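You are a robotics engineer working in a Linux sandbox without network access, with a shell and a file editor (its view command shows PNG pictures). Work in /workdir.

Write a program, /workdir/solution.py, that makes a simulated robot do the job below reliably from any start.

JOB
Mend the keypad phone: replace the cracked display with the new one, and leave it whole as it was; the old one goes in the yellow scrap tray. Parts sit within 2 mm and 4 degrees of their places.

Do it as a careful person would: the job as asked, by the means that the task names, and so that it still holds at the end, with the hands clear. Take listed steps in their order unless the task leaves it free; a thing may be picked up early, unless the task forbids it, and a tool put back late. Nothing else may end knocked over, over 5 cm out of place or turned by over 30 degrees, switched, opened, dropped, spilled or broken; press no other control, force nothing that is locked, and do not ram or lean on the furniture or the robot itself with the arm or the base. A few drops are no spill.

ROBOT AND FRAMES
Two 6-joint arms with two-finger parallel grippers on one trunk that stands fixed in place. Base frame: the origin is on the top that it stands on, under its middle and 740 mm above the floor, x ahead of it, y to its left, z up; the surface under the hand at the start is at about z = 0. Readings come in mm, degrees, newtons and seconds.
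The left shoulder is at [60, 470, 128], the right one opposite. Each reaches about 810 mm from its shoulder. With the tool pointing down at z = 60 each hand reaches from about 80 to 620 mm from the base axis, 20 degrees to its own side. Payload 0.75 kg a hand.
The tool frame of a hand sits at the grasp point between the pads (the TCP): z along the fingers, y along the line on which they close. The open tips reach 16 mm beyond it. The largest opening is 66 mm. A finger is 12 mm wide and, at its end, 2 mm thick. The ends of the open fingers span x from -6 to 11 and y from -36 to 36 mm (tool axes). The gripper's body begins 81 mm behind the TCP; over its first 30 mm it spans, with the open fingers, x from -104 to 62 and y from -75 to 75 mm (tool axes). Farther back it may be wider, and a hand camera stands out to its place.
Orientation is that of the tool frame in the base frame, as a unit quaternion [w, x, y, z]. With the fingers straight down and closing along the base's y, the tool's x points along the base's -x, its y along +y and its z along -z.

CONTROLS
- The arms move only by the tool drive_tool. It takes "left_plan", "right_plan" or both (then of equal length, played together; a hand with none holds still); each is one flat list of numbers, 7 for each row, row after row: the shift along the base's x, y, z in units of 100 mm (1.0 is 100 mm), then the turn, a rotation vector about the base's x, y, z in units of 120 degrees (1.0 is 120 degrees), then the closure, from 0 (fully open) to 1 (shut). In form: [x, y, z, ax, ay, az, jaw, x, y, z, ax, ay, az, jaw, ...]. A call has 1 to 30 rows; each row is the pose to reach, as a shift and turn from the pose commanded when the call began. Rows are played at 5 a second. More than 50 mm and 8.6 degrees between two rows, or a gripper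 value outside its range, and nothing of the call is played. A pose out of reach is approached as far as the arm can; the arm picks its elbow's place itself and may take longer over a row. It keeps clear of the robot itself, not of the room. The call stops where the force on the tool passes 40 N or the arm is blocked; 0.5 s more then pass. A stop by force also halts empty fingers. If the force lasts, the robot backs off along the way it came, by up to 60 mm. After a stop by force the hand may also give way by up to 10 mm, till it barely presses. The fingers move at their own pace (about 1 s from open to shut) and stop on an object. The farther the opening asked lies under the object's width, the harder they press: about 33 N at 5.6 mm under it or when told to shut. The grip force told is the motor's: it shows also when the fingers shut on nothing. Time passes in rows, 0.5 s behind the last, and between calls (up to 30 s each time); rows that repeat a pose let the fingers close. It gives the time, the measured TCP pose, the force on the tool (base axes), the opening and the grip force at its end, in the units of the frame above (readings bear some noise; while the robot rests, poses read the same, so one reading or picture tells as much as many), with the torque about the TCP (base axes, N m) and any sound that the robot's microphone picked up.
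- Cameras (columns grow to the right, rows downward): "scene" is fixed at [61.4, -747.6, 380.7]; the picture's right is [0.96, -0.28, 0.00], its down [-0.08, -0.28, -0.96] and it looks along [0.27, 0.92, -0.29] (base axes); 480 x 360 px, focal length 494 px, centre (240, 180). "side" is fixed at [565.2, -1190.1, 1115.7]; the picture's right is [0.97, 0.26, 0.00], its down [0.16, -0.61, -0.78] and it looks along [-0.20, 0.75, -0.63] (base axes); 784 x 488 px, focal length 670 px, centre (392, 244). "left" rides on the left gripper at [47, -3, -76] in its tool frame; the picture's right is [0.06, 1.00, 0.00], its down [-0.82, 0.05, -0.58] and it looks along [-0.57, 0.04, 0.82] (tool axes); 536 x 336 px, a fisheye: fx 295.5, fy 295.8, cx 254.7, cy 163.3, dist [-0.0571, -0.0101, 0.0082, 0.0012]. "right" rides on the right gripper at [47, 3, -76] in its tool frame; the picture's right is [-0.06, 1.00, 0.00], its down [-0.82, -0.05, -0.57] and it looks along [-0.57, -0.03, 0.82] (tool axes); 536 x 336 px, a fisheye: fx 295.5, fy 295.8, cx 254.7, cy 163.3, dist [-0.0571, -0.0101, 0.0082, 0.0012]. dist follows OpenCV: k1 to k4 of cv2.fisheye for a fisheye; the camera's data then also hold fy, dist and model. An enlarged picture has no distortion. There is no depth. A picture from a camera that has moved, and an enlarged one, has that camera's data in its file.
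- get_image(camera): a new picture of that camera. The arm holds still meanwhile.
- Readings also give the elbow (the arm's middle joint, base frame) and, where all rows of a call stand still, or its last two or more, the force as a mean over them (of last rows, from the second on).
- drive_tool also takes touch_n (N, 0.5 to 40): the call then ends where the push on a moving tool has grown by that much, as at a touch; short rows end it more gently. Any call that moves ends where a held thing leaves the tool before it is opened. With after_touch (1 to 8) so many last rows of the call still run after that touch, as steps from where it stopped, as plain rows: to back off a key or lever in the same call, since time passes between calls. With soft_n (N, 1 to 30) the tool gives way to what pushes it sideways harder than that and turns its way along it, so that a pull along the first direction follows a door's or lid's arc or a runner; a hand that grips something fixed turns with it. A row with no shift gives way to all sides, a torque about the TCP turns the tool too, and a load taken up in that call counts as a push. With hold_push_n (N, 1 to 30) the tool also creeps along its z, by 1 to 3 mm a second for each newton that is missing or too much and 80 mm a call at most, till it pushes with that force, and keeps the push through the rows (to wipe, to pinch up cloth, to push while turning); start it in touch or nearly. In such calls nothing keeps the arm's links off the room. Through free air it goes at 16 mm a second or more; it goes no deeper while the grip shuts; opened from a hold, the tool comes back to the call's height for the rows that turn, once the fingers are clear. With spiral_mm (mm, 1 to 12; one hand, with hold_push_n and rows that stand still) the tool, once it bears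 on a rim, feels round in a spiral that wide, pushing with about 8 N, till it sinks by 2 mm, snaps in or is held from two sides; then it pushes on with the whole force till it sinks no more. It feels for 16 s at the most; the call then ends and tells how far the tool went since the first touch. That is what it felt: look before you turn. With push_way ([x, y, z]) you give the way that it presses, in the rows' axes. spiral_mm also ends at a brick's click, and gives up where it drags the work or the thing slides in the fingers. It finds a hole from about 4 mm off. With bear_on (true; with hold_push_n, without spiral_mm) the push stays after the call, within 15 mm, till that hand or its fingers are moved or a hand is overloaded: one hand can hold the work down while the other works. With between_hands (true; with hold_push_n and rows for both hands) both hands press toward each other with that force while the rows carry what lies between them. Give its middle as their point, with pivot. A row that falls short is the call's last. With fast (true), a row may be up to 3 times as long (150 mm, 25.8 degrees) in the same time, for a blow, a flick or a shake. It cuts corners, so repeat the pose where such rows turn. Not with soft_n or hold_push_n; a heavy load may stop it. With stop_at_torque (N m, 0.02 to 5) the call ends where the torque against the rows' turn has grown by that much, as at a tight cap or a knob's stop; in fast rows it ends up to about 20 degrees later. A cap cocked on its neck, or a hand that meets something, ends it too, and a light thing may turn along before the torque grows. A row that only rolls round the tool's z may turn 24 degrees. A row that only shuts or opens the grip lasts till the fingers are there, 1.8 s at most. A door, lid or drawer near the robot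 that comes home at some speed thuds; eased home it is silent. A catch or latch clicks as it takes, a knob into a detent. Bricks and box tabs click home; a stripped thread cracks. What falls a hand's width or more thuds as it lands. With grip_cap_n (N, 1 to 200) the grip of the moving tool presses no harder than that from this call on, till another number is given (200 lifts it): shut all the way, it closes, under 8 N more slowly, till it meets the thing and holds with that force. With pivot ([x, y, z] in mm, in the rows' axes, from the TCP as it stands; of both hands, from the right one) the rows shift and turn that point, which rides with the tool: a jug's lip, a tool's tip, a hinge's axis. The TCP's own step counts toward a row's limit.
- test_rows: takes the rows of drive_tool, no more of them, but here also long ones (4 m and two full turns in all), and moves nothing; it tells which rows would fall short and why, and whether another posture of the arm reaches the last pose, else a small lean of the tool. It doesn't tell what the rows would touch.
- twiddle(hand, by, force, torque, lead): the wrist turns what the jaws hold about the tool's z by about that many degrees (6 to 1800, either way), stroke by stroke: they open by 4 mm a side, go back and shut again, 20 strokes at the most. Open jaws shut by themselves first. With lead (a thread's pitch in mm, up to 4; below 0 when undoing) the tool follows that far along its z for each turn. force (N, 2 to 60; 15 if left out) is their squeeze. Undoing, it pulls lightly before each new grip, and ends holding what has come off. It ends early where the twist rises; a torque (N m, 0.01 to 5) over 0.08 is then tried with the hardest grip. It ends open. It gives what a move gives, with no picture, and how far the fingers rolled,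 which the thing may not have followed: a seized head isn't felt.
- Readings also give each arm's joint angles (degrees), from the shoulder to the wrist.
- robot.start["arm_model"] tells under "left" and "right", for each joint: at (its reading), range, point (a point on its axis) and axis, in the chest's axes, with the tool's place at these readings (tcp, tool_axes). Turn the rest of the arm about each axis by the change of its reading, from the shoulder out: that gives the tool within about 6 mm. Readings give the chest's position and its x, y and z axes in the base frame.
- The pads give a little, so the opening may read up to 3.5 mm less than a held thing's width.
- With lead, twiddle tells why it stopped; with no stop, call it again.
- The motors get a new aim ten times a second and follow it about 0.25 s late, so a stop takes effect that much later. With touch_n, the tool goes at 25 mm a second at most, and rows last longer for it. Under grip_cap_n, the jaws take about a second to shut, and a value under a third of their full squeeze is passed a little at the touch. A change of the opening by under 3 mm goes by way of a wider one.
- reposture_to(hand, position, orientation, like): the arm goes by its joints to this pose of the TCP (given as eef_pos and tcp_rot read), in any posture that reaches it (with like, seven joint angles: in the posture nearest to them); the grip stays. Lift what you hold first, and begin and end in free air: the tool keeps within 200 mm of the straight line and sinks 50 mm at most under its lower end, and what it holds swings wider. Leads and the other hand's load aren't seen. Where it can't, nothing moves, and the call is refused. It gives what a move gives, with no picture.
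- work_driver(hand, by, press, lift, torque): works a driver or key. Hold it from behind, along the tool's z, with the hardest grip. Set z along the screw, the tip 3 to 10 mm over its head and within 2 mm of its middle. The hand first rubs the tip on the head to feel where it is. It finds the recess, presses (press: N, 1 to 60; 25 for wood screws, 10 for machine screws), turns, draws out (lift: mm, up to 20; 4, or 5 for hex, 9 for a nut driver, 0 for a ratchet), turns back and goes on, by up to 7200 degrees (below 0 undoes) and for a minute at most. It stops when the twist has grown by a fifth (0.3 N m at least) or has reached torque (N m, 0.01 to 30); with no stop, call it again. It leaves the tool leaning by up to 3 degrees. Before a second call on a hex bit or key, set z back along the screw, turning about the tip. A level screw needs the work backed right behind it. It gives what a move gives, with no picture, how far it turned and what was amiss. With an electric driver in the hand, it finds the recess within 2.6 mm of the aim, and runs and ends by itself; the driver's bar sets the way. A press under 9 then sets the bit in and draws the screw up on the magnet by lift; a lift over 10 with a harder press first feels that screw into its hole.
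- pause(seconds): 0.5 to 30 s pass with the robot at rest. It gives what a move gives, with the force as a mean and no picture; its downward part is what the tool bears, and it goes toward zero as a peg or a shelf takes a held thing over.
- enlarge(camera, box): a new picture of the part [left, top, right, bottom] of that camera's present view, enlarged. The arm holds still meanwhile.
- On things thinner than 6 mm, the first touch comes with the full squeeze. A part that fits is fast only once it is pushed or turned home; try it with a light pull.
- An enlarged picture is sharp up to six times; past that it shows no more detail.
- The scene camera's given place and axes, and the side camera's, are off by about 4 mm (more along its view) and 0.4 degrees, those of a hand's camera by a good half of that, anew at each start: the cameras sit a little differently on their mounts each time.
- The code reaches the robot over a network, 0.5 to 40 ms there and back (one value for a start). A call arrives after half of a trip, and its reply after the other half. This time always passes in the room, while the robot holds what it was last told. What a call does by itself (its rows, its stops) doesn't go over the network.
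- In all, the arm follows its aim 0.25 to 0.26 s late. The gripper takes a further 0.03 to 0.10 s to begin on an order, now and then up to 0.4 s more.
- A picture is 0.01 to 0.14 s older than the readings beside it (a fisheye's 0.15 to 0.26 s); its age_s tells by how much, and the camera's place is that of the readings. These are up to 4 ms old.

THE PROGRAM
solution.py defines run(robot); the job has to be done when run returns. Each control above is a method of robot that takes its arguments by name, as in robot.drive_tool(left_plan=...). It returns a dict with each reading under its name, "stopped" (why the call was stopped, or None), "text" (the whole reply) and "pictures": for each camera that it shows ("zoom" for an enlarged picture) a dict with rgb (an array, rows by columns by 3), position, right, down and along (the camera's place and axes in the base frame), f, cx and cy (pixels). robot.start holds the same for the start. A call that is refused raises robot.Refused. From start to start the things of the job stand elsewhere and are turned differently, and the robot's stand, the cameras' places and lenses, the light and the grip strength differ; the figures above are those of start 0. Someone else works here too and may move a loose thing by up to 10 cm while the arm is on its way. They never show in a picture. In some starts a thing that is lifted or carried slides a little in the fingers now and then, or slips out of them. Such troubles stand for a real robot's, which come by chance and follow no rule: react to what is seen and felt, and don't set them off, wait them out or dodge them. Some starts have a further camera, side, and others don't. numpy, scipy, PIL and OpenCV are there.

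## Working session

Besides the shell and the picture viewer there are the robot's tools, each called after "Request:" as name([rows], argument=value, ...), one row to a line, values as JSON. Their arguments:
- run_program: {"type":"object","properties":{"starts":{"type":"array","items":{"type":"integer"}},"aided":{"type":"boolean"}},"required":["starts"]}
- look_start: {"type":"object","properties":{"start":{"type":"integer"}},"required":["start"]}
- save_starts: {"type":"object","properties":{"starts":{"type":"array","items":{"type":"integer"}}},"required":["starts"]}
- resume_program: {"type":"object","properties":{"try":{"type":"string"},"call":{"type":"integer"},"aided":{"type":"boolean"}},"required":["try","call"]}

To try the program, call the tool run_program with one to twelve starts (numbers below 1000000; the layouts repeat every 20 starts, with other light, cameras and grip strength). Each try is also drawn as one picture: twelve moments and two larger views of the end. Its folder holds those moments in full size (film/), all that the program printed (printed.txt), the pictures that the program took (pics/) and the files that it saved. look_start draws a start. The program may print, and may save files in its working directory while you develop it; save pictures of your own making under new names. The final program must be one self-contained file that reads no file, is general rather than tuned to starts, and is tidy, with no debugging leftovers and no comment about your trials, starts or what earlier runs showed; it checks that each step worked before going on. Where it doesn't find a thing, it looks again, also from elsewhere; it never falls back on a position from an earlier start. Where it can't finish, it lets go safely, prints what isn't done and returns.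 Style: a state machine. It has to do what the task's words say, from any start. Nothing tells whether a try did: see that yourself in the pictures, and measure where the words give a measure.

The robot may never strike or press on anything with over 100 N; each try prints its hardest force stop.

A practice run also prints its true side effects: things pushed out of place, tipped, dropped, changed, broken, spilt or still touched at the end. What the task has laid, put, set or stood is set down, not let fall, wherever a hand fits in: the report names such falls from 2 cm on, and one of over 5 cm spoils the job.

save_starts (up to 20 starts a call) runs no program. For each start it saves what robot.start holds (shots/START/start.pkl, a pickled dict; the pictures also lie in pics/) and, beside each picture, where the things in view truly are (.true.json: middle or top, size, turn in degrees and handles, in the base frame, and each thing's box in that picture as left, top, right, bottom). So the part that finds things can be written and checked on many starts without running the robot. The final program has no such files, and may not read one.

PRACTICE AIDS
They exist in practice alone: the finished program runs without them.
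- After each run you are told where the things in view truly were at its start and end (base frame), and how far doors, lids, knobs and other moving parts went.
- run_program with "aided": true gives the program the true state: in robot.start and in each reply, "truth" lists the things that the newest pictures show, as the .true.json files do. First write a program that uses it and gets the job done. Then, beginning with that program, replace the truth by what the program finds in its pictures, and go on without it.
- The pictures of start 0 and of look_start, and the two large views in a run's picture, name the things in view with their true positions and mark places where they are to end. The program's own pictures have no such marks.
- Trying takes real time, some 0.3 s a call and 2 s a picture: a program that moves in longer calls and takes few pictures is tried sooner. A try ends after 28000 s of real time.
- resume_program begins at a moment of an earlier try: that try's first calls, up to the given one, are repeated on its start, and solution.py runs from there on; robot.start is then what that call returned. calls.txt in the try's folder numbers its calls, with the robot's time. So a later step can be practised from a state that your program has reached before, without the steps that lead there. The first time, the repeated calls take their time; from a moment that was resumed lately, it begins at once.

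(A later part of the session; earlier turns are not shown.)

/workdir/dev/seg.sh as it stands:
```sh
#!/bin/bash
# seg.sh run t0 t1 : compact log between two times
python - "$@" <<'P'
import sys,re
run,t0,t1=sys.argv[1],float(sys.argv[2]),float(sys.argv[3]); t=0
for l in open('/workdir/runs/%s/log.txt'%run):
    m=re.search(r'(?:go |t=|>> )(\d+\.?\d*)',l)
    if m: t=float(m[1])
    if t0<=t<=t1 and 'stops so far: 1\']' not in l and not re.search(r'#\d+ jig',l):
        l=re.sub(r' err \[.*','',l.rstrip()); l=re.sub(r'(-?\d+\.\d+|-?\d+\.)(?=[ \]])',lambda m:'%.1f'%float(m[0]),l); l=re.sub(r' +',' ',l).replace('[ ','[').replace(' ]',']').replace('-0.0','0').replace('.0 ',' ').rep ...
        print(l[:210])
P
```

View /workdir/v/a.png

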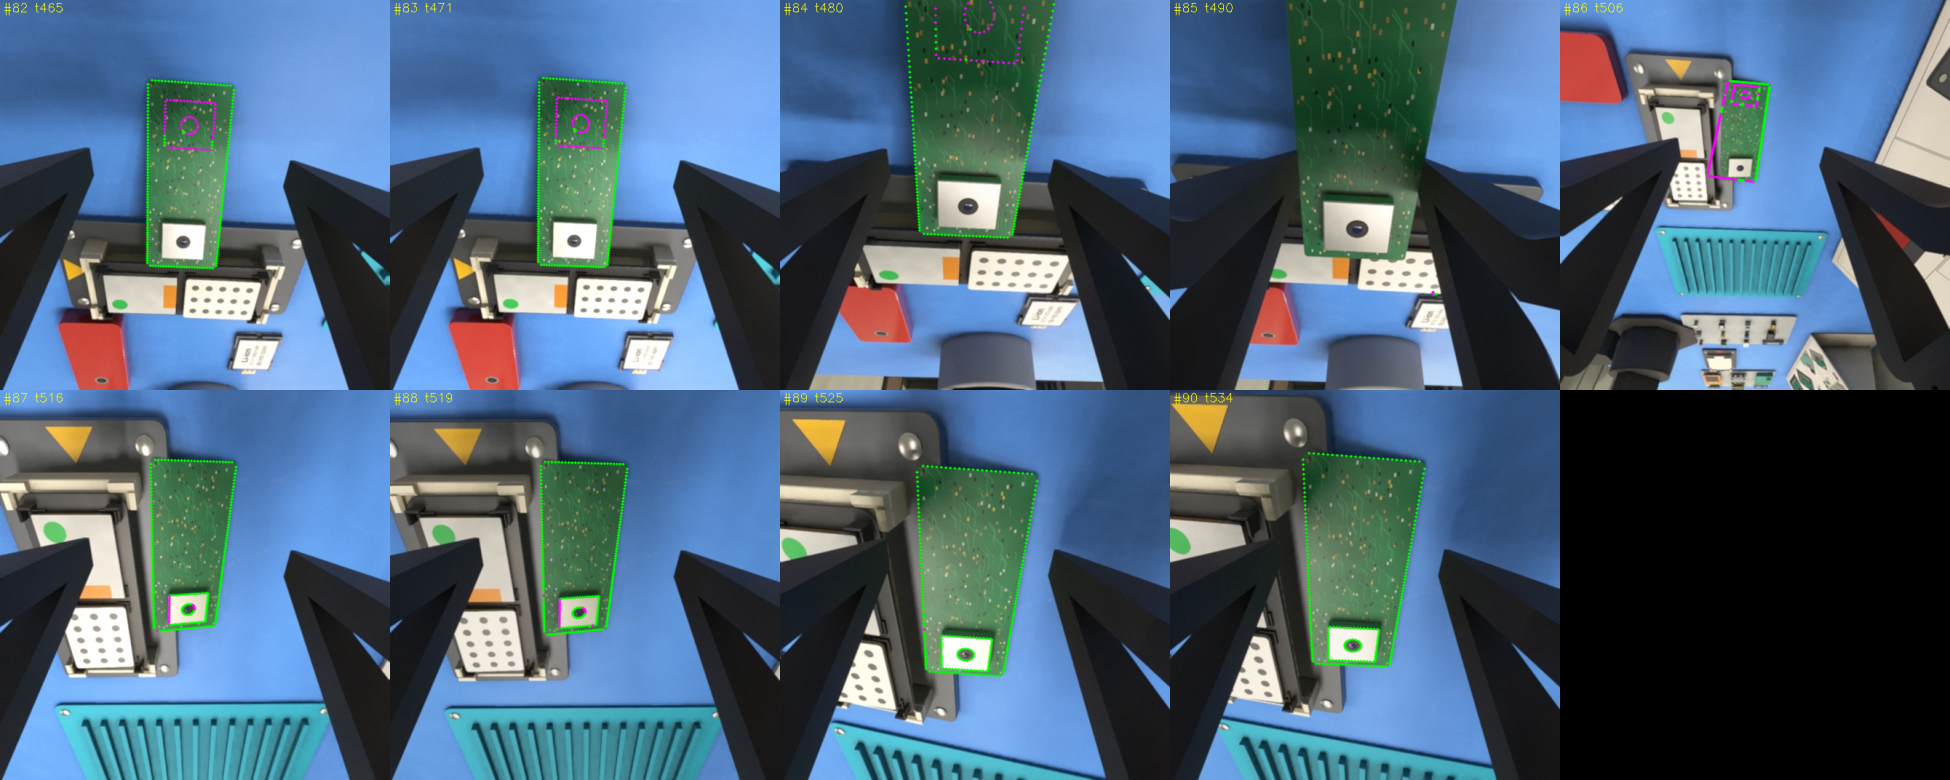

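```bash
cd /workdir && dev/seg.sh 028_start48 258 300 | sed 's/T:.*circuit board/T: board/; s/; battery cover.*//; s/ F \[/ F[/; s/ w [0-9.]*$//' | cut -c1-140 | grep -v "#.* n0 \|scrap tra\|\*"| head -40; echo ...; dev/seg.sh 028_start48 505 625 | sed 's/T:.*battery cover/T: cover/; s/; scrap.*//; s/ F \[/ F[/; s/ w [0-9.]*$//' | cut -c1-110 | grep -v "#.* n0 \|scrap tra\|\*"| paste - - | cut -c1-170 | head -48
```

```text
 go 258.6 [-93.3 0.1 -5] miss [-0.1 0 4.6 -0.3 -0.1 -0.1] F[-1.3 6.4 5.3]
 go 262.5 [-93 -0.5 13.5] miss [-0.1 0.9 -1.9 0 0 0.1] F[0.2 -0.7 -2.5]
 #39 board wit n145 s0.7 at [-105.5 0.3 11.2 0.1 -1.1 90.9]
 whole board wit True
 T: board [-106, 1, 15] y91 t0; block battery [-86, 1, 17] y90 t0; battery frame [-88, 1, 16] y90 t0
FIT_IN board with frame and battery home t=262
 go 265.5 [-93.2 0.5 41.3] miss [0.5 0.4 -1.3 0.3 0.1 -0.3] F[-0.5 -0.9 -1.9]
 go 271.9 [-0.1 -12.3 41.3] miss [0.9 -0.9 -1 -0.1 0 -0.1] F[1 -1 0.5]
 go 273.4 [-0.1 -12.3 35.8] miss [0.3 -0.7 1.5 -0.1 0.1 0.1] F[3.3 -7 0.3]
 #40 board wit n147 s0.7 at [0.6 -0.8 35.8 -0.7 0.2 -0.5]
 >> 276.5 ['heard: snap']
 go 276.5 [-0.3 -12.3 27.4] miss [0.2 0.1 -0.2 0.1 -0.1 -0.2] F[1.4 -1.5 6.2]
 #41 board wit n141 s0.7 at [0.3 0.2 25.7 -0.1 0 -0.2]
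PUSH board with frame and battery home t=276
 >> 279.9 ['heard: pop']
 go 282.4 [-1.4 -13.2 50.6] miss [1.1 -1.3 2.3 -0.1 -0.2 -0.2] F[0.9 -0.7 -0.7]
CHECK board with frame and battery home t=282
 go 285.3 [0.1 -14.9 58] miss [0.6 -0.7 -0.3 -0.1 -0.1 0.1] F[-2 5 -0.4]
 go 287.7 [0.5 31.6 65.4] miss [0.9 -0.2 -0.5 0.1 0 -0.5] F[3.6 -5.7 -0.1]
 #42 board wit n152 s0.5 at [0.9 -0.3 27.1 0.6 1 -3.4]
 #42 board wit n152 s0.5 at [0.9 -0.3 27.1 0.6 1 -3.4]
 go 293.6 [0.5 25 100] miss [-0.8 -0.5 -1.1 0.2 -0.1 -0.1] F[-3.4 5.8 -1.2]
 #43 battery n122 s1 at [-0.2 -20 28.8 0.7 1.1 -3.3]
 #43 battery n122 s1 at [-0.2 -20 28.8 0.7 1.1 -3.3]
 #43 battery n122 s1 at [-0.2 -20 28.8 0.7 1.2 -3.3]
 #43 battery n54 s0.7 at [1 -3.8 27 -7.4 -2 -3.6]
 go 299.8 [0.3 -12 65.8] miss [-0.1 0.2 0.2 -0.2 -0.1 0.1] F[-3.2 7.8 -0.8]
 #44 battery n122 s1 at [-0.2 -19.6 29.7 0.7 0.8 -3.3]
...
 go 513 [0 -0.7 40.7] miss [0.2 -0.1 -1.2 0.4 -0.1 -0.4] F[-2.7 5.7 -1]	 go 514.6 [0 -0.7 34.7] miss [0.5 -1.1 1.9 0 -0.3 0] F[3.5 -6.3 -0.2]
 #83 battery c n125 s1 at [0.7 -1.1 36.8 -0.3 -0.5 0]	 go 517.3 [-0.1 -0.6 25.3] miss [0.8 0.4 3.4 -0.2 -0.1 0.1] F[-1.2 4.4 4.3]
 #84 battery c n125 s1 at [0.8 0.5 28.9 0 -0.2 0.1]	 go 519.2 [-0.6 -0.9 24.8] miss [1.4 0.3 3.4 -0.3 -0.1 0] F[-2.1 7.2 1.4]
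 #85 battery c n125 s1 at [0.8 0.1 28.5 -0.1 -0.1 0]	 go 521.1 [-1.2 -1 24.8] miss [2.1 -0.1 3.1 -0.2 -0.4 0.2] F[2.3 -1 7.3]
 #86 battery c n125 s1 at [1.1 -0.3 28.1 0 -0.4 0.1]	 go 523 [-1.8 -0.6 24.8] miss [1.9 -0.9 4.1 -0.6 -0.4 -0.1] F[3.1 -6.1 2.1]
 #87 battery c n125 s1 at [0.3 -0.8 29.1 -0.4 -0.4 -0.2]	 go 524.9 [-2.1 -0.2 25.2] miss [1.7 -0.9 2.7 -0.2 -0.3 0.3] F[-1.8 6.8 2.6]
 #88 battery c n125 s1 at [-0.3 -0.3 28.2 0.1 -0.4 0.3]	 go 527 [-0.2 -1 37.9] miss [0.7 0 -0.9 0 0 -0.1] F[-0.8 0.2 -2.8]
 go 528.3 [-0.1 -0.7 34.8] miss [0.3 -0.6 2.3 -0.1 -0.2 -0.3] F[-0.7 2.3 -0.2]	 #89 battery c n125 s1 at [0.4 -0.7 37.3 -0.2 -0.1 -0.3]
 go 531 [0 -0.7 25.3] miss [0.4 -0.5 1.3 -0.2 -0.1 0.3] F[0.1 -0.6 5.7]	 #90 battery c n125 s1 at [0.5 -0.4 26.9 1.5 0 0.2]
 go 533 [-0.4 -0.2 23.1] miss [0.4 -1.2 3.6 -0.4 -0.3 0.2] F[2.7 -6.7 2.2]	 #91 battery c n125 s1 at [0.2 -0.6 27.1 1.4 -0.2 0]
 go 534.9 [-0.4 0.2 23.5] miss [0.3 -1.2 3.3 -0.4 -0.3 -0.1] F[0.6 -2.5 5.9]	 #92 battery c n125 s1 at [0.1 -0.2 27.2 1.4 -0.2 -0.2]
 go 536.8 [-0.5 0.5 23.3] miss [0.5 -0.5 1.2 -0.2 -0.2 0.3] F[-1.2 2.4 1.7]	 #93 battery c n125 s1 at [0.1 1 24.9 3.2 0 0.2]
 go 538.5 [-0.3 -0.2 21.2] miss [0.1 -0.7 3.3 -0.2 0 0.1] F[-5.2 5.9 2.2]	 #94 battery c n125 s1 at [-0.2 0.1 25 3.1 0.2 -0.1]
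 go 540.5 [0 -0.8 34.5] miss [0.5 0.3 -4.6 0.2 0.1 -0.1] F[0.1 -0.7 -2.6]	 go 542.9 [0 -1 34.6] miss [0.3 -0.2 -1.4 0.1 0.1 -0.1] F[3.4 -5.9 -1.4]
 #95 battery c n125 s1 at [0.3 -0.2 33.6 -0.1 0 -0.1]	 go 545.1 [0 -0.9 25.1] miss [0.5 0 2.7 -0.2 -0.2 0.3] F[-0.3 1.2 4.6]
 #96 battery c n125 s1 at [0.5 0.1 28.1 0 -0.2 0.3]	 go 547 [-0.3 -1.1 24.5] miss [0.5 -0.1 3.6 -0.2 -0.1 0] F[0.1 3.1 5.3]
 #97 battery c n125 s1 at [0.2 -0.2 28.5 0 -0.1 -0.2]	 go 548.9 [-0.6 -0.8 24.4] miss [0.6 -0.7 2.8 -0.3 -0.3 0.1] F[2 -1.3 5.7]
 #98 battery c n125 s1 at [0.1 -0.5 27.6 0.8 -0.3 -0.1]	 go 550.8 [-0.7 -0.4 23.7] miss [0.8 -0.2 0.6 -0.2 -0.3 0.1] F[-0.2 1.1 1.4]
 #99 battery c n126 s1 at [0.2 0.5 25 2.7 -0.1 -0.1]	 go 552.4 [-0.7 -0.8 21.2] miss [0.4 -0.2 2.5 -0.3 -0.2 0] F[-2.6 4.7 1.1]
 #100 battery c n126 s1 at [-0.2 0.1 24.5 2.5 -0.1 -0.2]	 go 554.5 [0 -1 33.8] miss [0.2 0.6 -4 0.3 0 -0.1] F[0.2 -0.7 -3.4]
 go 556.7 [0 -1.2 34.4] miss [0.3 0.4 -1.1 0.2 0 -0.1] F[3 -4.9 -0.6]	 #101 battery c n125 s1 at [0.3 0.4 33.9 0.2 -0.1 -0.1]
 go 559 [0 -1.2 24.9] miss [0.4 -0.4 3.1 -0.3 -0.1 0.5] F[0.6 0.3 4]	 #102 battery c n126 s1 at [0.4 -0.5 28.6 -0.3 -0.1 0.5]
 go 560.9 [-0.1 -0.9 24.4] miss [-0.1 -0.9 3.3 -0.4 -0.3 0.1] F[0 0.1 5.7]	 #103 battery c n126 s1 at [-0.1 -0.7 28.3 -0.3 -0.3 -0.3]
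 go 562.7 [0 -0.3 24.3] miss [-0.8 -1.3 1.9 -0.5 -0.3 -0.1] F[0.6 -4.1 5.4]	 #104 battery c n125 s1 at [-0.5 -0.5 26.9 1.5 -0.3 -0.3]
 go 564.6 [0.3 0.1 22.8] miss [-0.7 -1.5 3.3 -0.4 -0.3 -0.1] F[-0.5 0.3 2.7]	 #105 battery c n125 s1 at [-0.3 -0.1 26.8 1.6 -0.3 -0.1]
 go 566.5 [0.4 0.2 22.7] miss [-0.4 -0.4 1.2 -0.2 -0.1 -0.1] F[-2.1 3 1.5]	 #106 battery c n125 s1 at [0.1 1.1 24.7 1.8 -0.1 -0.1]
 go 568.5 [0.1 -0.3 34.1] miss [0.1 0.5 -6.3 0.2 -0.1 0.1] F[2.6 -4.2 -5.6]	 go 570.5 [0 -1.4 34.2] miss [0.8 0.6 -0.1 0 -0.2 -0.1] F[3.4 -7.4 -0.9]
 #107 battery c n125 s1 at [0.9 0.6 34.9 0 -0.3 -0.1]	 go 572.7 [0 -1.3 24.8] miss [0.6 0.1 3.1 -0.2 -0.3 0.1] F[0.7 -0.1 6]
 #108 battery c n125 s1 at [0.6 0.1 28.6 -0.3 -0.2 0.1]	 go 574.6 [-0.5 -1.4 24.3] miss [1.1 -0.1 3.5 -0.3 -0.3 0.1] F[-1 1.4 5.1]
 #109 battery c n125 s1 at [0.7 -0.2 28.6 -0.3 -0.2 0.1]	 go 576.4 [-0.9 -1.2 24.4] miss [1.2 -0.4 3.5 -0.4 -0.2 0.2] F[0.6 0.2 5.1]
 #110 battery c n125 s1 at [0.4 -0.3 28.6 -0.3 -0.1 0.1]	 go 578.3 [-1.2 -1.2 24.3] miss [1.3 1 0.6 -0.1 -0.2 0.2] F[1.6 0 0.2]
 #111 battery c n127 s1 at [0 1.4 25.9 2.5 0 0]	 go 580.2 [-1.2 -1.8 21.8] miss [1.2 0.5 2.1 0 -0.3 0] F[-1.6 4.2 1.5]
 #112 battery c n127 s1 at [0 0.3 24.9 2.7 0 -0.2]	 go 582.2 [0.1 -1.1 33.8] miss [-0.2 0.8 -1.4 0.2 0 0.4] F[1 0.1 -2.6]
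 go 584.4 [0 -1.5 34.1] miss [-0.1 0.6 0.7 0.1 -0.2 0] F[2.1 -5.5 -0.2]	 #113 battery c n127 s1 at [-0.1 0.6 35.7 0.1 -0.2 -0.1]
 go 586.8 [0 -1.5 24.6] miss [-0.2 1 2.6 -0.2 -0.1 0.1] F[-1.6 2.3 2.9]	 #114 battery c n127 s1 at [-0.2 0.9 28.1 -0.2 0 0.1]
 go 588.7 [0.2 -2.4 23.8] miss [-0.2 1.6 1.8 -0.1 0 0.1] F[-1.7 4.6 -0.2]	 #115 battery c n127 s1 at [-0.1 0.7 26.5 -0.3 0.1 0.1]
 go 590.6 [0.3 -3 22] miss [-0.1 1.4 1.1 -0.1 0 0.3] F[-3.3 5.9 1.9]	 #116 battery c n127 s1 at [0.1 -0.1 24 -0.2 0 0.2]
PUSH battery cover home t=591	 go 592.4 [0.2 -1.7 17.1] miss [0 0 5.6 -0.2 -0.1 0] F[-0.5 1.5 11]
 go 594.4 [0.2 -1.7 13.1] miss [0 0.1 9.6 -0.3 -0.1 0] F[-1.6 3.8 14.4]	 go 596.7 [0.2 -1.7 9.1] miss [0 0.2 13.6 -0.6 -0.2 0.1] F[-2.8 5.1 16.1]
 go 602 [3.8 -2.7 48.2] miss [-0.2 1.5 -1 0.1 0 0.2] F[0.7 -0.9 -1.4]	CHECK battery cover home t=602
 go 605.1 [4.3 -1.3 58] miss [-0.1 1 -0.8 -0.1 -0.2 0.3] F[0.5 0.4 -1]	 go 607.5 [0.1 37.8 69.7] miss [0.4 0.1 -1.3 0.2 -0.2 -0.1] F[-3.3 4.8 0.8]
 #117 battery c n179 s1 at [0.1 -0.4 23 0 0 0.2]	 T: cover [0, 0, 30] y0 t0
FINISH battery cover home t=608	PRESS battery cover home t=608
 go 614.9 [0 0 58] miss [-0.1 0.2 -0.3 -0.1 -0.1 0.1] F[-2.1 6.3 -0.9]	 go 616.7 [0 0 46] miss [0.3 0.1 0.6 -0.5 -0.2 0.1] F[-0.2 -0.8 0.2]
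 >> 619 ['heard: snap']	 go 619 [0 0 31] miss [0.3 -0.1 4.1 -0.3 -0.2 0] F[-0.9 0.5 7.5]
 go 621.6 [0 0 61] miss [0.4 -0.2 1.6 0 -0.1 0.1] F[-0.4 0.3 -2.2]	CHECK battery cover home t=622
```

```bash
cd /workdir && wc -l src/* && cat build.sh && cat src/c_arm.py
```

```text
   78 src/a_geom.py
  267 src/b_vision.py
  127 src/bb_shapes.py
  238 src/c_arm.py
  212 src/d_bench.py
  517 src/e_job.py
 1439 total
#!/bin/bash
cd /workdir
cat src/a_geom.py src/b_vision.py src/bb_shapes.py src/c_arm.py src/d_bench.py src/e_job.py > solution.py
if [ "$1" != final ]; then
  echo "VERBOSE=True; DROP=${1:-0}; STATES='make_room find_jig plan find_goal find_part pick lay fit_in push press check finish doubt recover give_up withdraw'.split()" >> solution.py
  cat dev/dbg.py >> solution.py
fi
python -c "import ast;ast.parse(open('solution.py').read())" && wc -l solution.py
# ---------------------------------------------------------------------------
# One arm: its joints, their friction, and the camera on its hand
# ---------------------------------------------------------------------------

JOINTS = [0, 1, 3, 4, 5, 6]
USUAL_POSTURE = (55.0, 10.0, 100.0, 0.0, 70.0, -10.0)
USUAL_SAG, USUAL_SLACK = (0.0, 0.9, 0.45, 0.0, 0.2, 0.0), (0.33, 0.62, 0.42, 0.12, 0.07, 0.28)
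OPENING = 66.0
TIP = np.array([4.2, 0.0, 16.0])
NEAR_VIEW, WIDE_VIEW = (105, 0, 405, 300), (70, 0, 440, 336)


class Trouble(Exception):
    """Something that keeps the present step from being finished."""


def hand(x, y, z):
    """The tool's pose with its fingertips at this point, closing along x, the camera toward +y."""
    return pose((x, y, z), [[0, 1, 0], [1, 0, 0], [0, 0, -1]]) @ pose(-TIP)


def finger_edges(opening):
    sides = []
    for side in (1, -1):
        def at(x, y, z):
            return x, side * (opening / 2 + y), z
        sides.append(line(at(8.0, 0, 16), at(0.5, 0, 16), (0, 0, 1), DARK, 1.0)
                     + line(at(-2.5, 0.26, 12), at(-19.0, 5.0, -34), (-1, 0, 0), DARK, 2.0)
                     + line(at(9.3, 3.4, 12.5), at(14.4, 14.05, -12), (1, 0, 0), DARK, 1.8))
    return sides[0] + sides[1]


def finger_bodies(opening):
    corners = np.array([(9.3, 0, 16), (-1.1, 0, 16), (8.6, 2, 16), (-23, 6.1, -45),
                        (-23, 120, -45), (19, 120, -33), (18.8, 23.2, -33)])
    return [(corners + (0, opening / 2, 0)) * (1, side, 1) for side in (1, -1)]


class Arm:
    """Drives the joints so that they come to rest where they are wanted, despite their friction.

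    A joint that moved last in the direction s reads its aim + sag - s * slack; both are learnt from
    every move through free air. It truly stands at its reading + offset, which the camera reveals.
    """

    def __init__(self, robot, side):
        self.robot, self.side = robot, side
        model, chest = robot.start["arm_model"][side], np.array(robot.start["chest position"], float)
        self.zero = np.array(model["at"], float)[JOINTS]
        self.limits = np.array(model["range"], float)[JOINTS]
        self.pivots = np.array(model["point"], float)[JOINTS] + chest
        self.axes = np.array(model["axis"], float)[JOINTS]
        self.axes /= np.linalg.norm(self.axes, axis=1)[:, None]
        self.home = pose(model["tcp"] + chest, Rotation.from_matrix(np.array(model["tool_axes"]).T).as_matrix())
        self.friction, self.doubt = np.c_[USUAL_SAG, USUAL_SLACK], np.tile(np.diag((0.1, 0.01, 0)), (6, 1, 1))
        self.offsets, self.shift, self.error = np.zeros(6), np.zeros(3), np.zeros(6)
        self.sounds, self.sightings = [], []
        self.take(robot.start)
        self.aim, self.jaw = self.first_aim(), 0.0
        self.mount = inverse(self.read) @ Picture(robot.start["pictures"][side]).camera

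    def first_aim(self):
        """A hand that stands nearly square to the base's axes is aimed square to them, and hangs a little lower."""
        square = pose(self.read[:3, 3] + (0, 0, 6), np.round(self.read[:3, :3]))
        if np.abs(square - self.read)[:3, :3].max() < 0.06:
            return self.joints_for(square, self.q)[0]
        return self.q - USUAL_SAG

    def take(self, reply):
        w, x, y, z = reply[self.side + "_tcp_rot"]
        told = pose(reply[self.side + "_eef_pos"], Rotation.from_quat((x, y, z, w)).as_matrix())
        self.q = self.joints_for(told, np.array(reply[self.side + "_joint angles"], float)[JOINTS])[0] + self.offsets
        self.force = np.array(reply[self.side + "_contact_force"], float)
        self.opening = float(reply[self.side + "_gripper_width"])
        self.stopped = reply.get("stopped")
        self.listen(reply)

    def listen(self, reply):
        for heard in re.findall(r"heard:(.*)", reply.get("text", "")):
            self.sounds += re.findall(r"[a-z]+", heard)

    @property
    def read(self):
        return self.forward(self.q)[0]

    @property
    def tool(self):
        """Where the tool is believed to be: where the joints put it, corrected by what the camera last saw."""
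        return moved(self.read, self.error)

    @property
    def camera(self):
        return self.tool @ self.mount

    def correct(self, tool, spread):
        """Takes in where the camera shows the tool to be, within spread mm, and fits the offsets anew."""
        self.sightings.append((self.q - self.offsets, tool, np.array((spread,) * 3 + (0.3,) * 3)))
        guess = np.r_[self.offsets, self.shift]
        trust = np.diag(1 / np.array((6, 0.7, 0.7, 2.5, 2, 2.5, 60, 60, 4)) ** 2)
        for _ in range(4):
            knowledge, pull = trust.copy(), -trust @ guess
            for readings, seen, noise in self.sightings[:-20][:20] + self.sightings[-20:]:
                model, slopes = self.forward(readings + guess[:6])
                slopes = np.c_[slopes, np.eye(6, 3)] / noise[:, None]
                miss = (gap(model, seen) - np.r_[guess[6:], 0, 0, 0]) / noise
                weight = 3 / max(size(miss), 3)
                knowledge, pull = knowledge + weight * slopes.T @ slopes, pull + weight * slopes.T @ miss
            guess += np.linalg.solve(knowledge, pull)
        self.q, self.offsets, self.shift = self.sightings[-1][0] + guess[:6], guess[:6], guess[6:]
        self.error = gap(self.read, tool)

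    def forward(self, q):
        chain, axes, pivots = np.eye(4), [], []
        for axis, pivot, spin in zip(self.axes, self.pivots, turn(self.axes * (q - self.zero)[:, None])):
            axes.append(chain[:3, :3] @ axis)
            pivots.append(apply(chain, pivot))
            chain = chain @ pose(pivot - spin @ pivot, spin)
        tool = chain @ self.home
        return tool, np.c_[np.radians(np.cross(axes, tool[:3, 3] - pivots)), axes].T

    def joints_for(self, target, q, bend=10):
        """The joints nearest q that give the tool this pose, and whether that posture is allowed.

        The elbow keeps some bend, and the upper arm does not lean back into the room behind the shoulder.
        """
        q, lean = np.array(q, float), min(q[1] - 0.2, -15.0)
        for _ in range(40):
            tool, slopes = self.forward(q)
            miss = gap(tool, target)
            if np.abs(miss).max() < 1e-3:
                inside = np.all(q > self.limits[:, 0] + 3) and np.all(q < self.limits[:, 1] - 3)
                return q, bool(inside and q[1] > lean and q[2] > bend)
            step = np.linalg.solve(slopes.T @ slopes + 1e-4 * np.eye(6), slopes.T @ miss)
            q += step * min(1.0, 15 / np.abs(step).max())
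        return q, False

    def reaches(self, target):
        """Whether the tool can be there, with the gripper's body clear of the trunk."""
        q, allowed = self.joints_for(moved(target, -self.error), USUAL_POSTURE, 24)
        ends = apply(self.forward(q - self.offsets)[0], [(62, 0, -76), (0, 0, 0), (-104, 0, -81)])
        return allowed and bool(np.all((np.hypot(ends[:, 0], ends[:, 1]) > 58) & (ends[:, 0] > 0)))

    def play(self, aims, **options):
        """Plays joint aims as rows, dividing steps too long for one; tells whether all were played."""
        fine, last = [], self.aim
        for aim in aims:
            step = gap(self.forward(last)[0], self.forward(aim)[0])
            count = int(max(size(step[:3]) / 42, size(step[3:]) / 7.5)) + 1
            fine += list(np.linspace(last, aim, count + 1)[1:])
            last = aim
        for first in range(0, len(fine), 30):
            start = self.forward(self.aim)[0]
            rows = [np.r_[gap(start, self.forward(aim)[0]) / ([100] * 3 + [120] * 3), self.jaw]
                    for aim in fine[first:first + 30]]
            self.take(self.robot.drive_tool(**{self.side + "_plan": np.concatenate(rows).tolist()}, **options))
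            self.aim = fine[first + len(rows) - 1]
            if self.stopped:
                self.aim = self.aim_for(self.q)
                self.doubt[:, 2, 2] += 0.5
                return False
        return True

    def load(self, q):
        """What each joint bears, against the usual: the shoulder's load grows with the reach."""
        return np.r_[1.0, size((self.forward(q)[0][:3, 3] - self.pivots[1])[:2]) / 430, np.ones(4)]

    def aim_for(self, q, directions=0):
        sag, slack = self.friction.T * self.load(q)
        return q - self.offsets - sag + directions * slack

    def learn(self, directions):
        """Shares out each moved joint's miss among its sag, its slack and, after a stop, its aim."""
        load, misses, self.aim = self.load(self.q), self.aim_for(self.q, directions) - self.aim, self.aim.copy()
        for joint in np.flatnonzero(directions):
            row = np.array([load[joint], -load[joint] * directions[joint], 1])
            doubt = self.doubt[joint] + np.diag((6e-4, 1e-4, 0))
            spread = np.sqrt(row @ doubt @ row + 0.04)
            gain = doubt @ row / spread ** 2
            change = gain * np.clip(misses[joint], -3 * spread, 3 * spread)
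            self.friction[joint] += change[:2]
            self.aim[joint] += change[2]
            self.doubt[joint] = doubt - np.outer(gain, row @ doubt)
        self.friction[:, 1] = np.maximum(self.friction[:, 1], 0)

    def go(self, *targets, pace=25.0, free=True, **options):
        """Moves the tool straight from target to target, pace mm a row, and slowly at the end."""
        path, here = [self.q], self.read
        for target in targets:
            goal = moved(target, -self.error)
            step = gap(here, goal)
            length = max(size(step[:3]), 4 * size(step[3:]), 1e-6)
            easing = [left for left in (12.0, 6.0, 3.0, 1.5, 0.5)
                      if left < min(length / 2, pace) and target is targets[-1]] + [0.0]
            count = int((length - easing[0]) / pace) + 1
            for mark in np.r_[np.linspace(0, length - easing[0], count + 1)[1:], length - np.array(easing[1:])]:
                q, reached = self.joints_for(moved(here, step * mark / length), path[-1])
                if not reached:
                    raise Trouble("a place is out of the arm's reach")
                path.append(q)
            here = goal
        aims, anchor, directions = [], path[0], np.zeros(6)
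        for q in path[1:]:
            going = np.abs(q - anchor) > 0.07
            directions = np.where(going, np.sign(q - anchor), directions)
            anchor = np.where(going, q, anchor)
            aims.append(self.aim_for(q, directions))
        done = self.play(aims + aims[-1:] * 2, **options)
        if done and free:
            self.learn(directions * ((path[-1] - path[0]) * directions > 0.3))
        return done

    def ease(self, depth):
        """Eases the aim back to this depth under where the tool stands, so that it presses no more than that."""
        q, _ = self.joints_for(raised(self.read, -depth), self.q)
        self.play(np.linspace(self.aim, self.aim_for(q), 5)[1:])

    def set_jaw(self, opening, **options):
        self.jaw = float(np.clip(1 - opening / OPENING, 0, 1))
        self.play([self.aim] * 3, **options)

    def photo(self, view=NEAR_VIEW, fingers=True):
        """An enlarged picture from the hand, with the fingers marked as covering."""
        reply = self.robot.enlarge(camera=self.side, box=list(view))
        self.listen(reply)
        picture = Picture(reply["pictures"]["zoom"])
        if fingers:
            picture.cover([apply(inverse(self.mount), body) for body in finger_bodies(self.opening)], 3)
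        return picture

    def find_mount(self):
        """Finds where the camera truly sits on the hand, from the outline of the fingers."""
        result = search(self.photo((100, 30, 410, 336), False), finger_edges(self.opening), inverse(self.mount),
                        (5, 5, 5, 0.3, 0.3, 0.3), x=(9, 1), y=(9, 1), z=(10, 2))
        if result.share > 0.6:
            self.mount = inverse(result.seen)
        return result.share > 0.6
```

```bash
cd /workdir && cat src/d_bench.py
```

```text
# ---------------------------------------------------------------------------
# What is known of the bench
# ---------------------------------------------------------------------------

HALF_TURN = flat(yaw=180)
LAYBY = 105.0


def tip_of(tool):
    return apply(tool, TIP)


def heading(tool):
    """The hand's yaw, counted so that the wrist's stop is never passed."""
    return wrap(yaw_of(tool @ inverse(hand(0, 0, 0))) - 25) + 25


def facing(place):
    """The half turn, or none, with which the wrist can line the hand up with a thing."""
    return np.eye(4) if -100 < heading(place @ hand(0, 0, 0)) < 150 else HALF_TURN


def level(place):
    return flat(*place[:3, 3], yaw_of(place))


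def on_table(place):
    return flat(*place[:2, 3], 0, yaw_of(place))


def misfit(shape, place, goal):
    """How far the corners of a thing lie beside and above those of its goal, at the most."""
    miss = shape.corners(inverse(goal) @ place) - shape.corners(np.eye(4))
    return float(np.abs(miss[::2, :2]).max()), float(miss[::2, 2].max())


def hues(view):
    view = cv2.GaussianBlur(view, (0, 0), 0.8)
    return view / (view.sum(-1, keepdims=True) + 1)


class Bench:
    """Keeps the poses of the things, and measures them and the hand with the hand's camera."""

    def __init__(self, arm):
        self.arm = arm
        self.places = {}
        self.held, self.in_hand = None, None
        self.table_points, self.table_taken = None, None

    def seat_of(self, part):
        return self.places[JIG] @ part.seat

    def on_jig(self, place):
        """The middle of a thing at this place, in the jig's frame."""
        return apply(inverse(self.places[JIG]), place[:3, 3])

    def visible(self, shape, place):
        """The edges of a thing at this place that no other thing hides."""
        eye = self.arm.camera[:3, 3]
        points = apply(place, shape.edges.seen_from(apply(inverse(place), eye))) + (0, 0, 0.5)
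        hidden = np.zeros(len(points), bool)
        for other, back in ((other, inverse(at)) for other, at in self.places.items()):
            if other is JIG or (other is not shape and (shape is JIG or other is self.held)):
                hidden |= other.hides(apply(back, eye), apply(back, points), np.array((0.6, 0.6, 0)))
        return shape.edges.where(~hidden) if (~hidden).sum() > 20 else shape.edges

    def measure(self, picture, shape, place, sigma, blur=2.5, **spans):
        """The fit of a thing near this place, with the pose that it gives; spans widen the search."""
        seen, edges = inverse(self.arm.camera) @ place, self.visible(shape, place)
        if spans:
            result = search(picture, edges, seen, sigma, blur, **spans)
        else:
            result = fit(picture, edges, seen, seen, sigma)
        marked = result.visible & np.all(edges.step == (shape.mark or np.nan), axis=1)
        result.marks = int(result.hits[marked].sum())
        if result.marks < 0.4 * marked.sum() - 3:
            result.found, result.share = 0, 0.0
        return result, self.arm.camera @ result.seen

    def look(self, view=NEAR_VIEW):
        """Takes a picture, and from it corrects the poses of the held part and of the hand."""
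        arm, picture = self.arm, self.arm.photo(view)
        if self.held:
            self.places[self.held] = arm.tool @ self.in_hand
            result, place = self.measure(picture, self.held, self.places[self.held], (0.5, 3, 2, 3, 0.7, 0.7))
            if result.share < 0.7:
                wide = self.measure(picture, self.held, self.places[self.held], (0.5, 3, 3, 4, 1, 1),
                                    y=(12, 0.75), z=(8, 1), rx=(24, 3))
                result, place = max((result, place), wide, key=lambda pair: pair[0].found)
            if result.share > 0.5:
                self.in_hand, self.places[self.held] = inverse(arm.tool) @ place, place
        if arm.sightings and np.all(np.abs(self.on_jig(arm.tool) - (0, 15, 0)) < (75, 80, 140)):
            self.sight_jig(picture)
        return picture

    def sight_jig(self, picture):
        """Corrects the hand's pose by the jig in the picture; tells whether that showed well enough."""
        arm, jig = self.arm, self.places[JIG]
        result, _ = self.measure(picture, JIG, jig, (2, 2, 2, 0.7, 0.7, 0.7), x=(4, 0.5), y=(3, 0.5))
        if result.share < 0.75 and not self.held:
            _, rough = self.measure(picture, JIG, jig, (3, 3, 4, 1, 1, 1), 3.5,
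                                    x=(14, 1), y=(14, 1), z=(5, 5), rz=(3, 1.5))
            result, _ = self.measure(picture, JIG, rough, (3, 3, 3, 1, 1, 1))
        surprise = size(offset(inverse(arm.camera) @ jig, result.seen)[:3])
        if result.share < 0.7 or result.found < 45 + (6 * surprise if len(arm.sightings) > 2 else 0):
            return False
        arm.correct(jig @ inverse(result.seen) @ inverse(arm.mount), size(result.seen[:3, 3]) / 250)
        if self.held:
            self.places[self.held] = arm.tool @ self.in_hand
        return True

    def confirm(self, picture, shape):
        """Finds a thing again near its last place; tells whether it is there."""
        sigma, depth = ((4, 4, 0.7, 0.5, 0.5, 3), 0) if shape is TRAY else ((4, 4, 4, 3, 3, 3), 8)
        result, place = self.measure(picture, shape, self.places[shape], sigma)
        if result.share < 0.8:
            _, rough = self.measure(picture, shape, self.places[shape], sigma, 3.0,
                                    x=(20, 1.3), y=(20, 1.3), z=(depth, 4), rz=(10, 2.5))
            wide = self.measure(picture, shape, rough, sigma)
            result, place = max((result, place), wide, key=lambda pair: pair[0].found)
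        if result.share > (0.8 if shape is TRAY else 0.62) and result.found > 30:
            self.places[shape] = on_table(place) if shape is TRAY else place
            return True
        return False

    def is_whole(self, picture, shape, play=1.2):
        """Whether the layers of a pile still lie on one another as they do in the phone."""
        seen, shifts = inverse(self.arm.camera) @ self.places[shape], []
        for edges in shape.layers:
            result = fit(picture, edges, seen, seen, (3, 3, 0.3, 0.3, 0.3, 2))
            if result.share < 0.4:
                return False
            shifts.append(apply(inverse(seen) @ result.seen, edges.points)[:, :2] - edges.points[:, :2])
        return np.ptp(np.concatenate(shifts), axis=0).max() < play

    def spot(self, picture, shape, planes, radius):
        """Looks for a thing that lies on or near one of the planes; tells whether it was found."""
        camera, (depth, sway) = self.arm.camera, {TRAY: (0.5, 0.5), JIG: (8, 1.5)}.get(shape, (8, 10))
        sigma = (8, 8, 1.5 * depth, sway, sway, 4)
        guesses = [guess for plane in planes
                   for guess in hunt(picture, shape.edges, inverse(camera) @ plane, radius, 4)]
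        results = []
        for _, seen in sorted(guesses, key=lambda guess: -guess[0])[:6]:
            for place in (camera @ seen, camera @ seen @ HALF_TURN):
                _, place = self.measure(picture, shape, place, sigma, x=(4, 1), y=(4, 1), z=(depth, 4), rz=(4, 2))
                result, place = self.measure(picture, shape, place, sigma)
                if result.share > 0.6 and -15 < place[2, 3] < 45 and (result.marks > 6 or not shape.mark):
                    results.append((result.found * result.share + 3 * result.marks, len(results), place))
        if not results or max(results)[0] < 0.3 * len(shape.edges.points):
            return False
        place = max(results)[2]
        self.places[shape] = on_table(place) if shape is TRAY else level(place) if shape is JIG else place
        return True

    def lies_on(self, upper, lower):
        """Whether one thing reaches over the base of another."""
        (x0, y0, _), (x1, y1, top) = upper.boxes[0]
        points = [(x, y, top) for x in np.linspace(x0, x1, 9) for y in np.linspace(y0, y1, 19)]
        points = apply(inverse(self.places[lower]) @ self.places[upper], points)
        over = points[lower.spans(points)]
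        return len(over) > 0 and over[:, 2].mean() > lower.boxes[0, 1, 2]

    def floor(self, part, place, y, inner, outer):
        """The lowest z in the part's frame that fingertips reach, at this y and between these half openings."""
        x, side, along, z = np.meshgrid(np.arange(inner, outer + 12), (1, -1), np.arange(-11.0, 12, 2),
                                        np.arange(-6, 26, 0.5), indexing="ij")
        points = apply(place, np.stack([x * side, y + along, z], -1))
        solid = points[..., 2] < 0
        for other, at in [*self.places.items(), (FITTINGS, self.places[JIG])]:
            if other is not part:
                solid |= other.fills(apply(inverse(at), points))
        taper = np.maximum(np.maximum((x - outer - 2) / 0.43, (np.abs(along) - 6) / 0.3), 0)
        return float(np.max(z + 0.25 - taper, where=solid, initial=-6.0))

    def map_table(self, picture):
        """Notes where the table round the jig is bare (0) and where it is taken (1)."""
        self.table_points, view, shown = plan_view(picture, inverse(self.arm.camera) @ self.places[JIG], 190, 3.0)
        hue = hues(view)
        usual = np.median(hue[shown & (self.table_points[..., 1] > -80)], axis=0)
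        if self.table_taken is None:
            self.table_taken = np.full(shown.shape, 0.005)
        self.table_taken[shown] = (np.linalg.norm(hue - usual, axis=-1) > 0.1)[shown]

    def free_place(self, part):
        """A place beside the jig, crosswise to it, where the table is bare and the hand can work."""
        taken, points = self.table_taken.copy(), apply(self.places[JIG], self.table_points)
        for shape, place in self.places.items():
            if shape is not part:
                taken[shape.spans(apply(inverse(place), points), 2)] = 1
        offers = []
        for x in (-LAYBY, LAYBY):
            for y in range(-70, 141, 10):
                place = self.places[JIG] @ flat(x, y, 0, 90)
                under = part.spans(apply(inverse(place), points), np.array((10, 1)))
                tools = [place @ hand(-5, y_hand, 60) for y_hand in (part.grip[0][0] - 5, part.high[1] - 18)]
                if all(self.arm.reaches(tool) for tool in tools):
                    best_y = 70 if part is COVER else 0
                    offers.append((abs(y - best_y) + 20 * (x > 0) + 8000 * taken[under].mean(), len(offers), place))
        if not offers or min(offers)[0] > 800:
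            raise Trouble("there is no free place for the " + part.name)
        return min(offers)[2]

    def is_over_tray(self, picture):
        """Whether the tray's yellow floor shows on all sides of the held part."""
        below = flat(*self.places[self.held][:2, 3], 4)
        picture.cover([self.held.corners(inverse(self.arm.camera) @ self.places[self.held])], 4)
        points, view, shown = plan_view(picture, inverse(self.arm.camera) @ below, 30, 2.0)
        hue = hues(view)[shown & (np.linalg.norm(points, axis=-1) < 30)]
        return len(hue) == 0 or np.mean(hue[:, 0] > hue[:, 2] + 0.1) > 0.9
```

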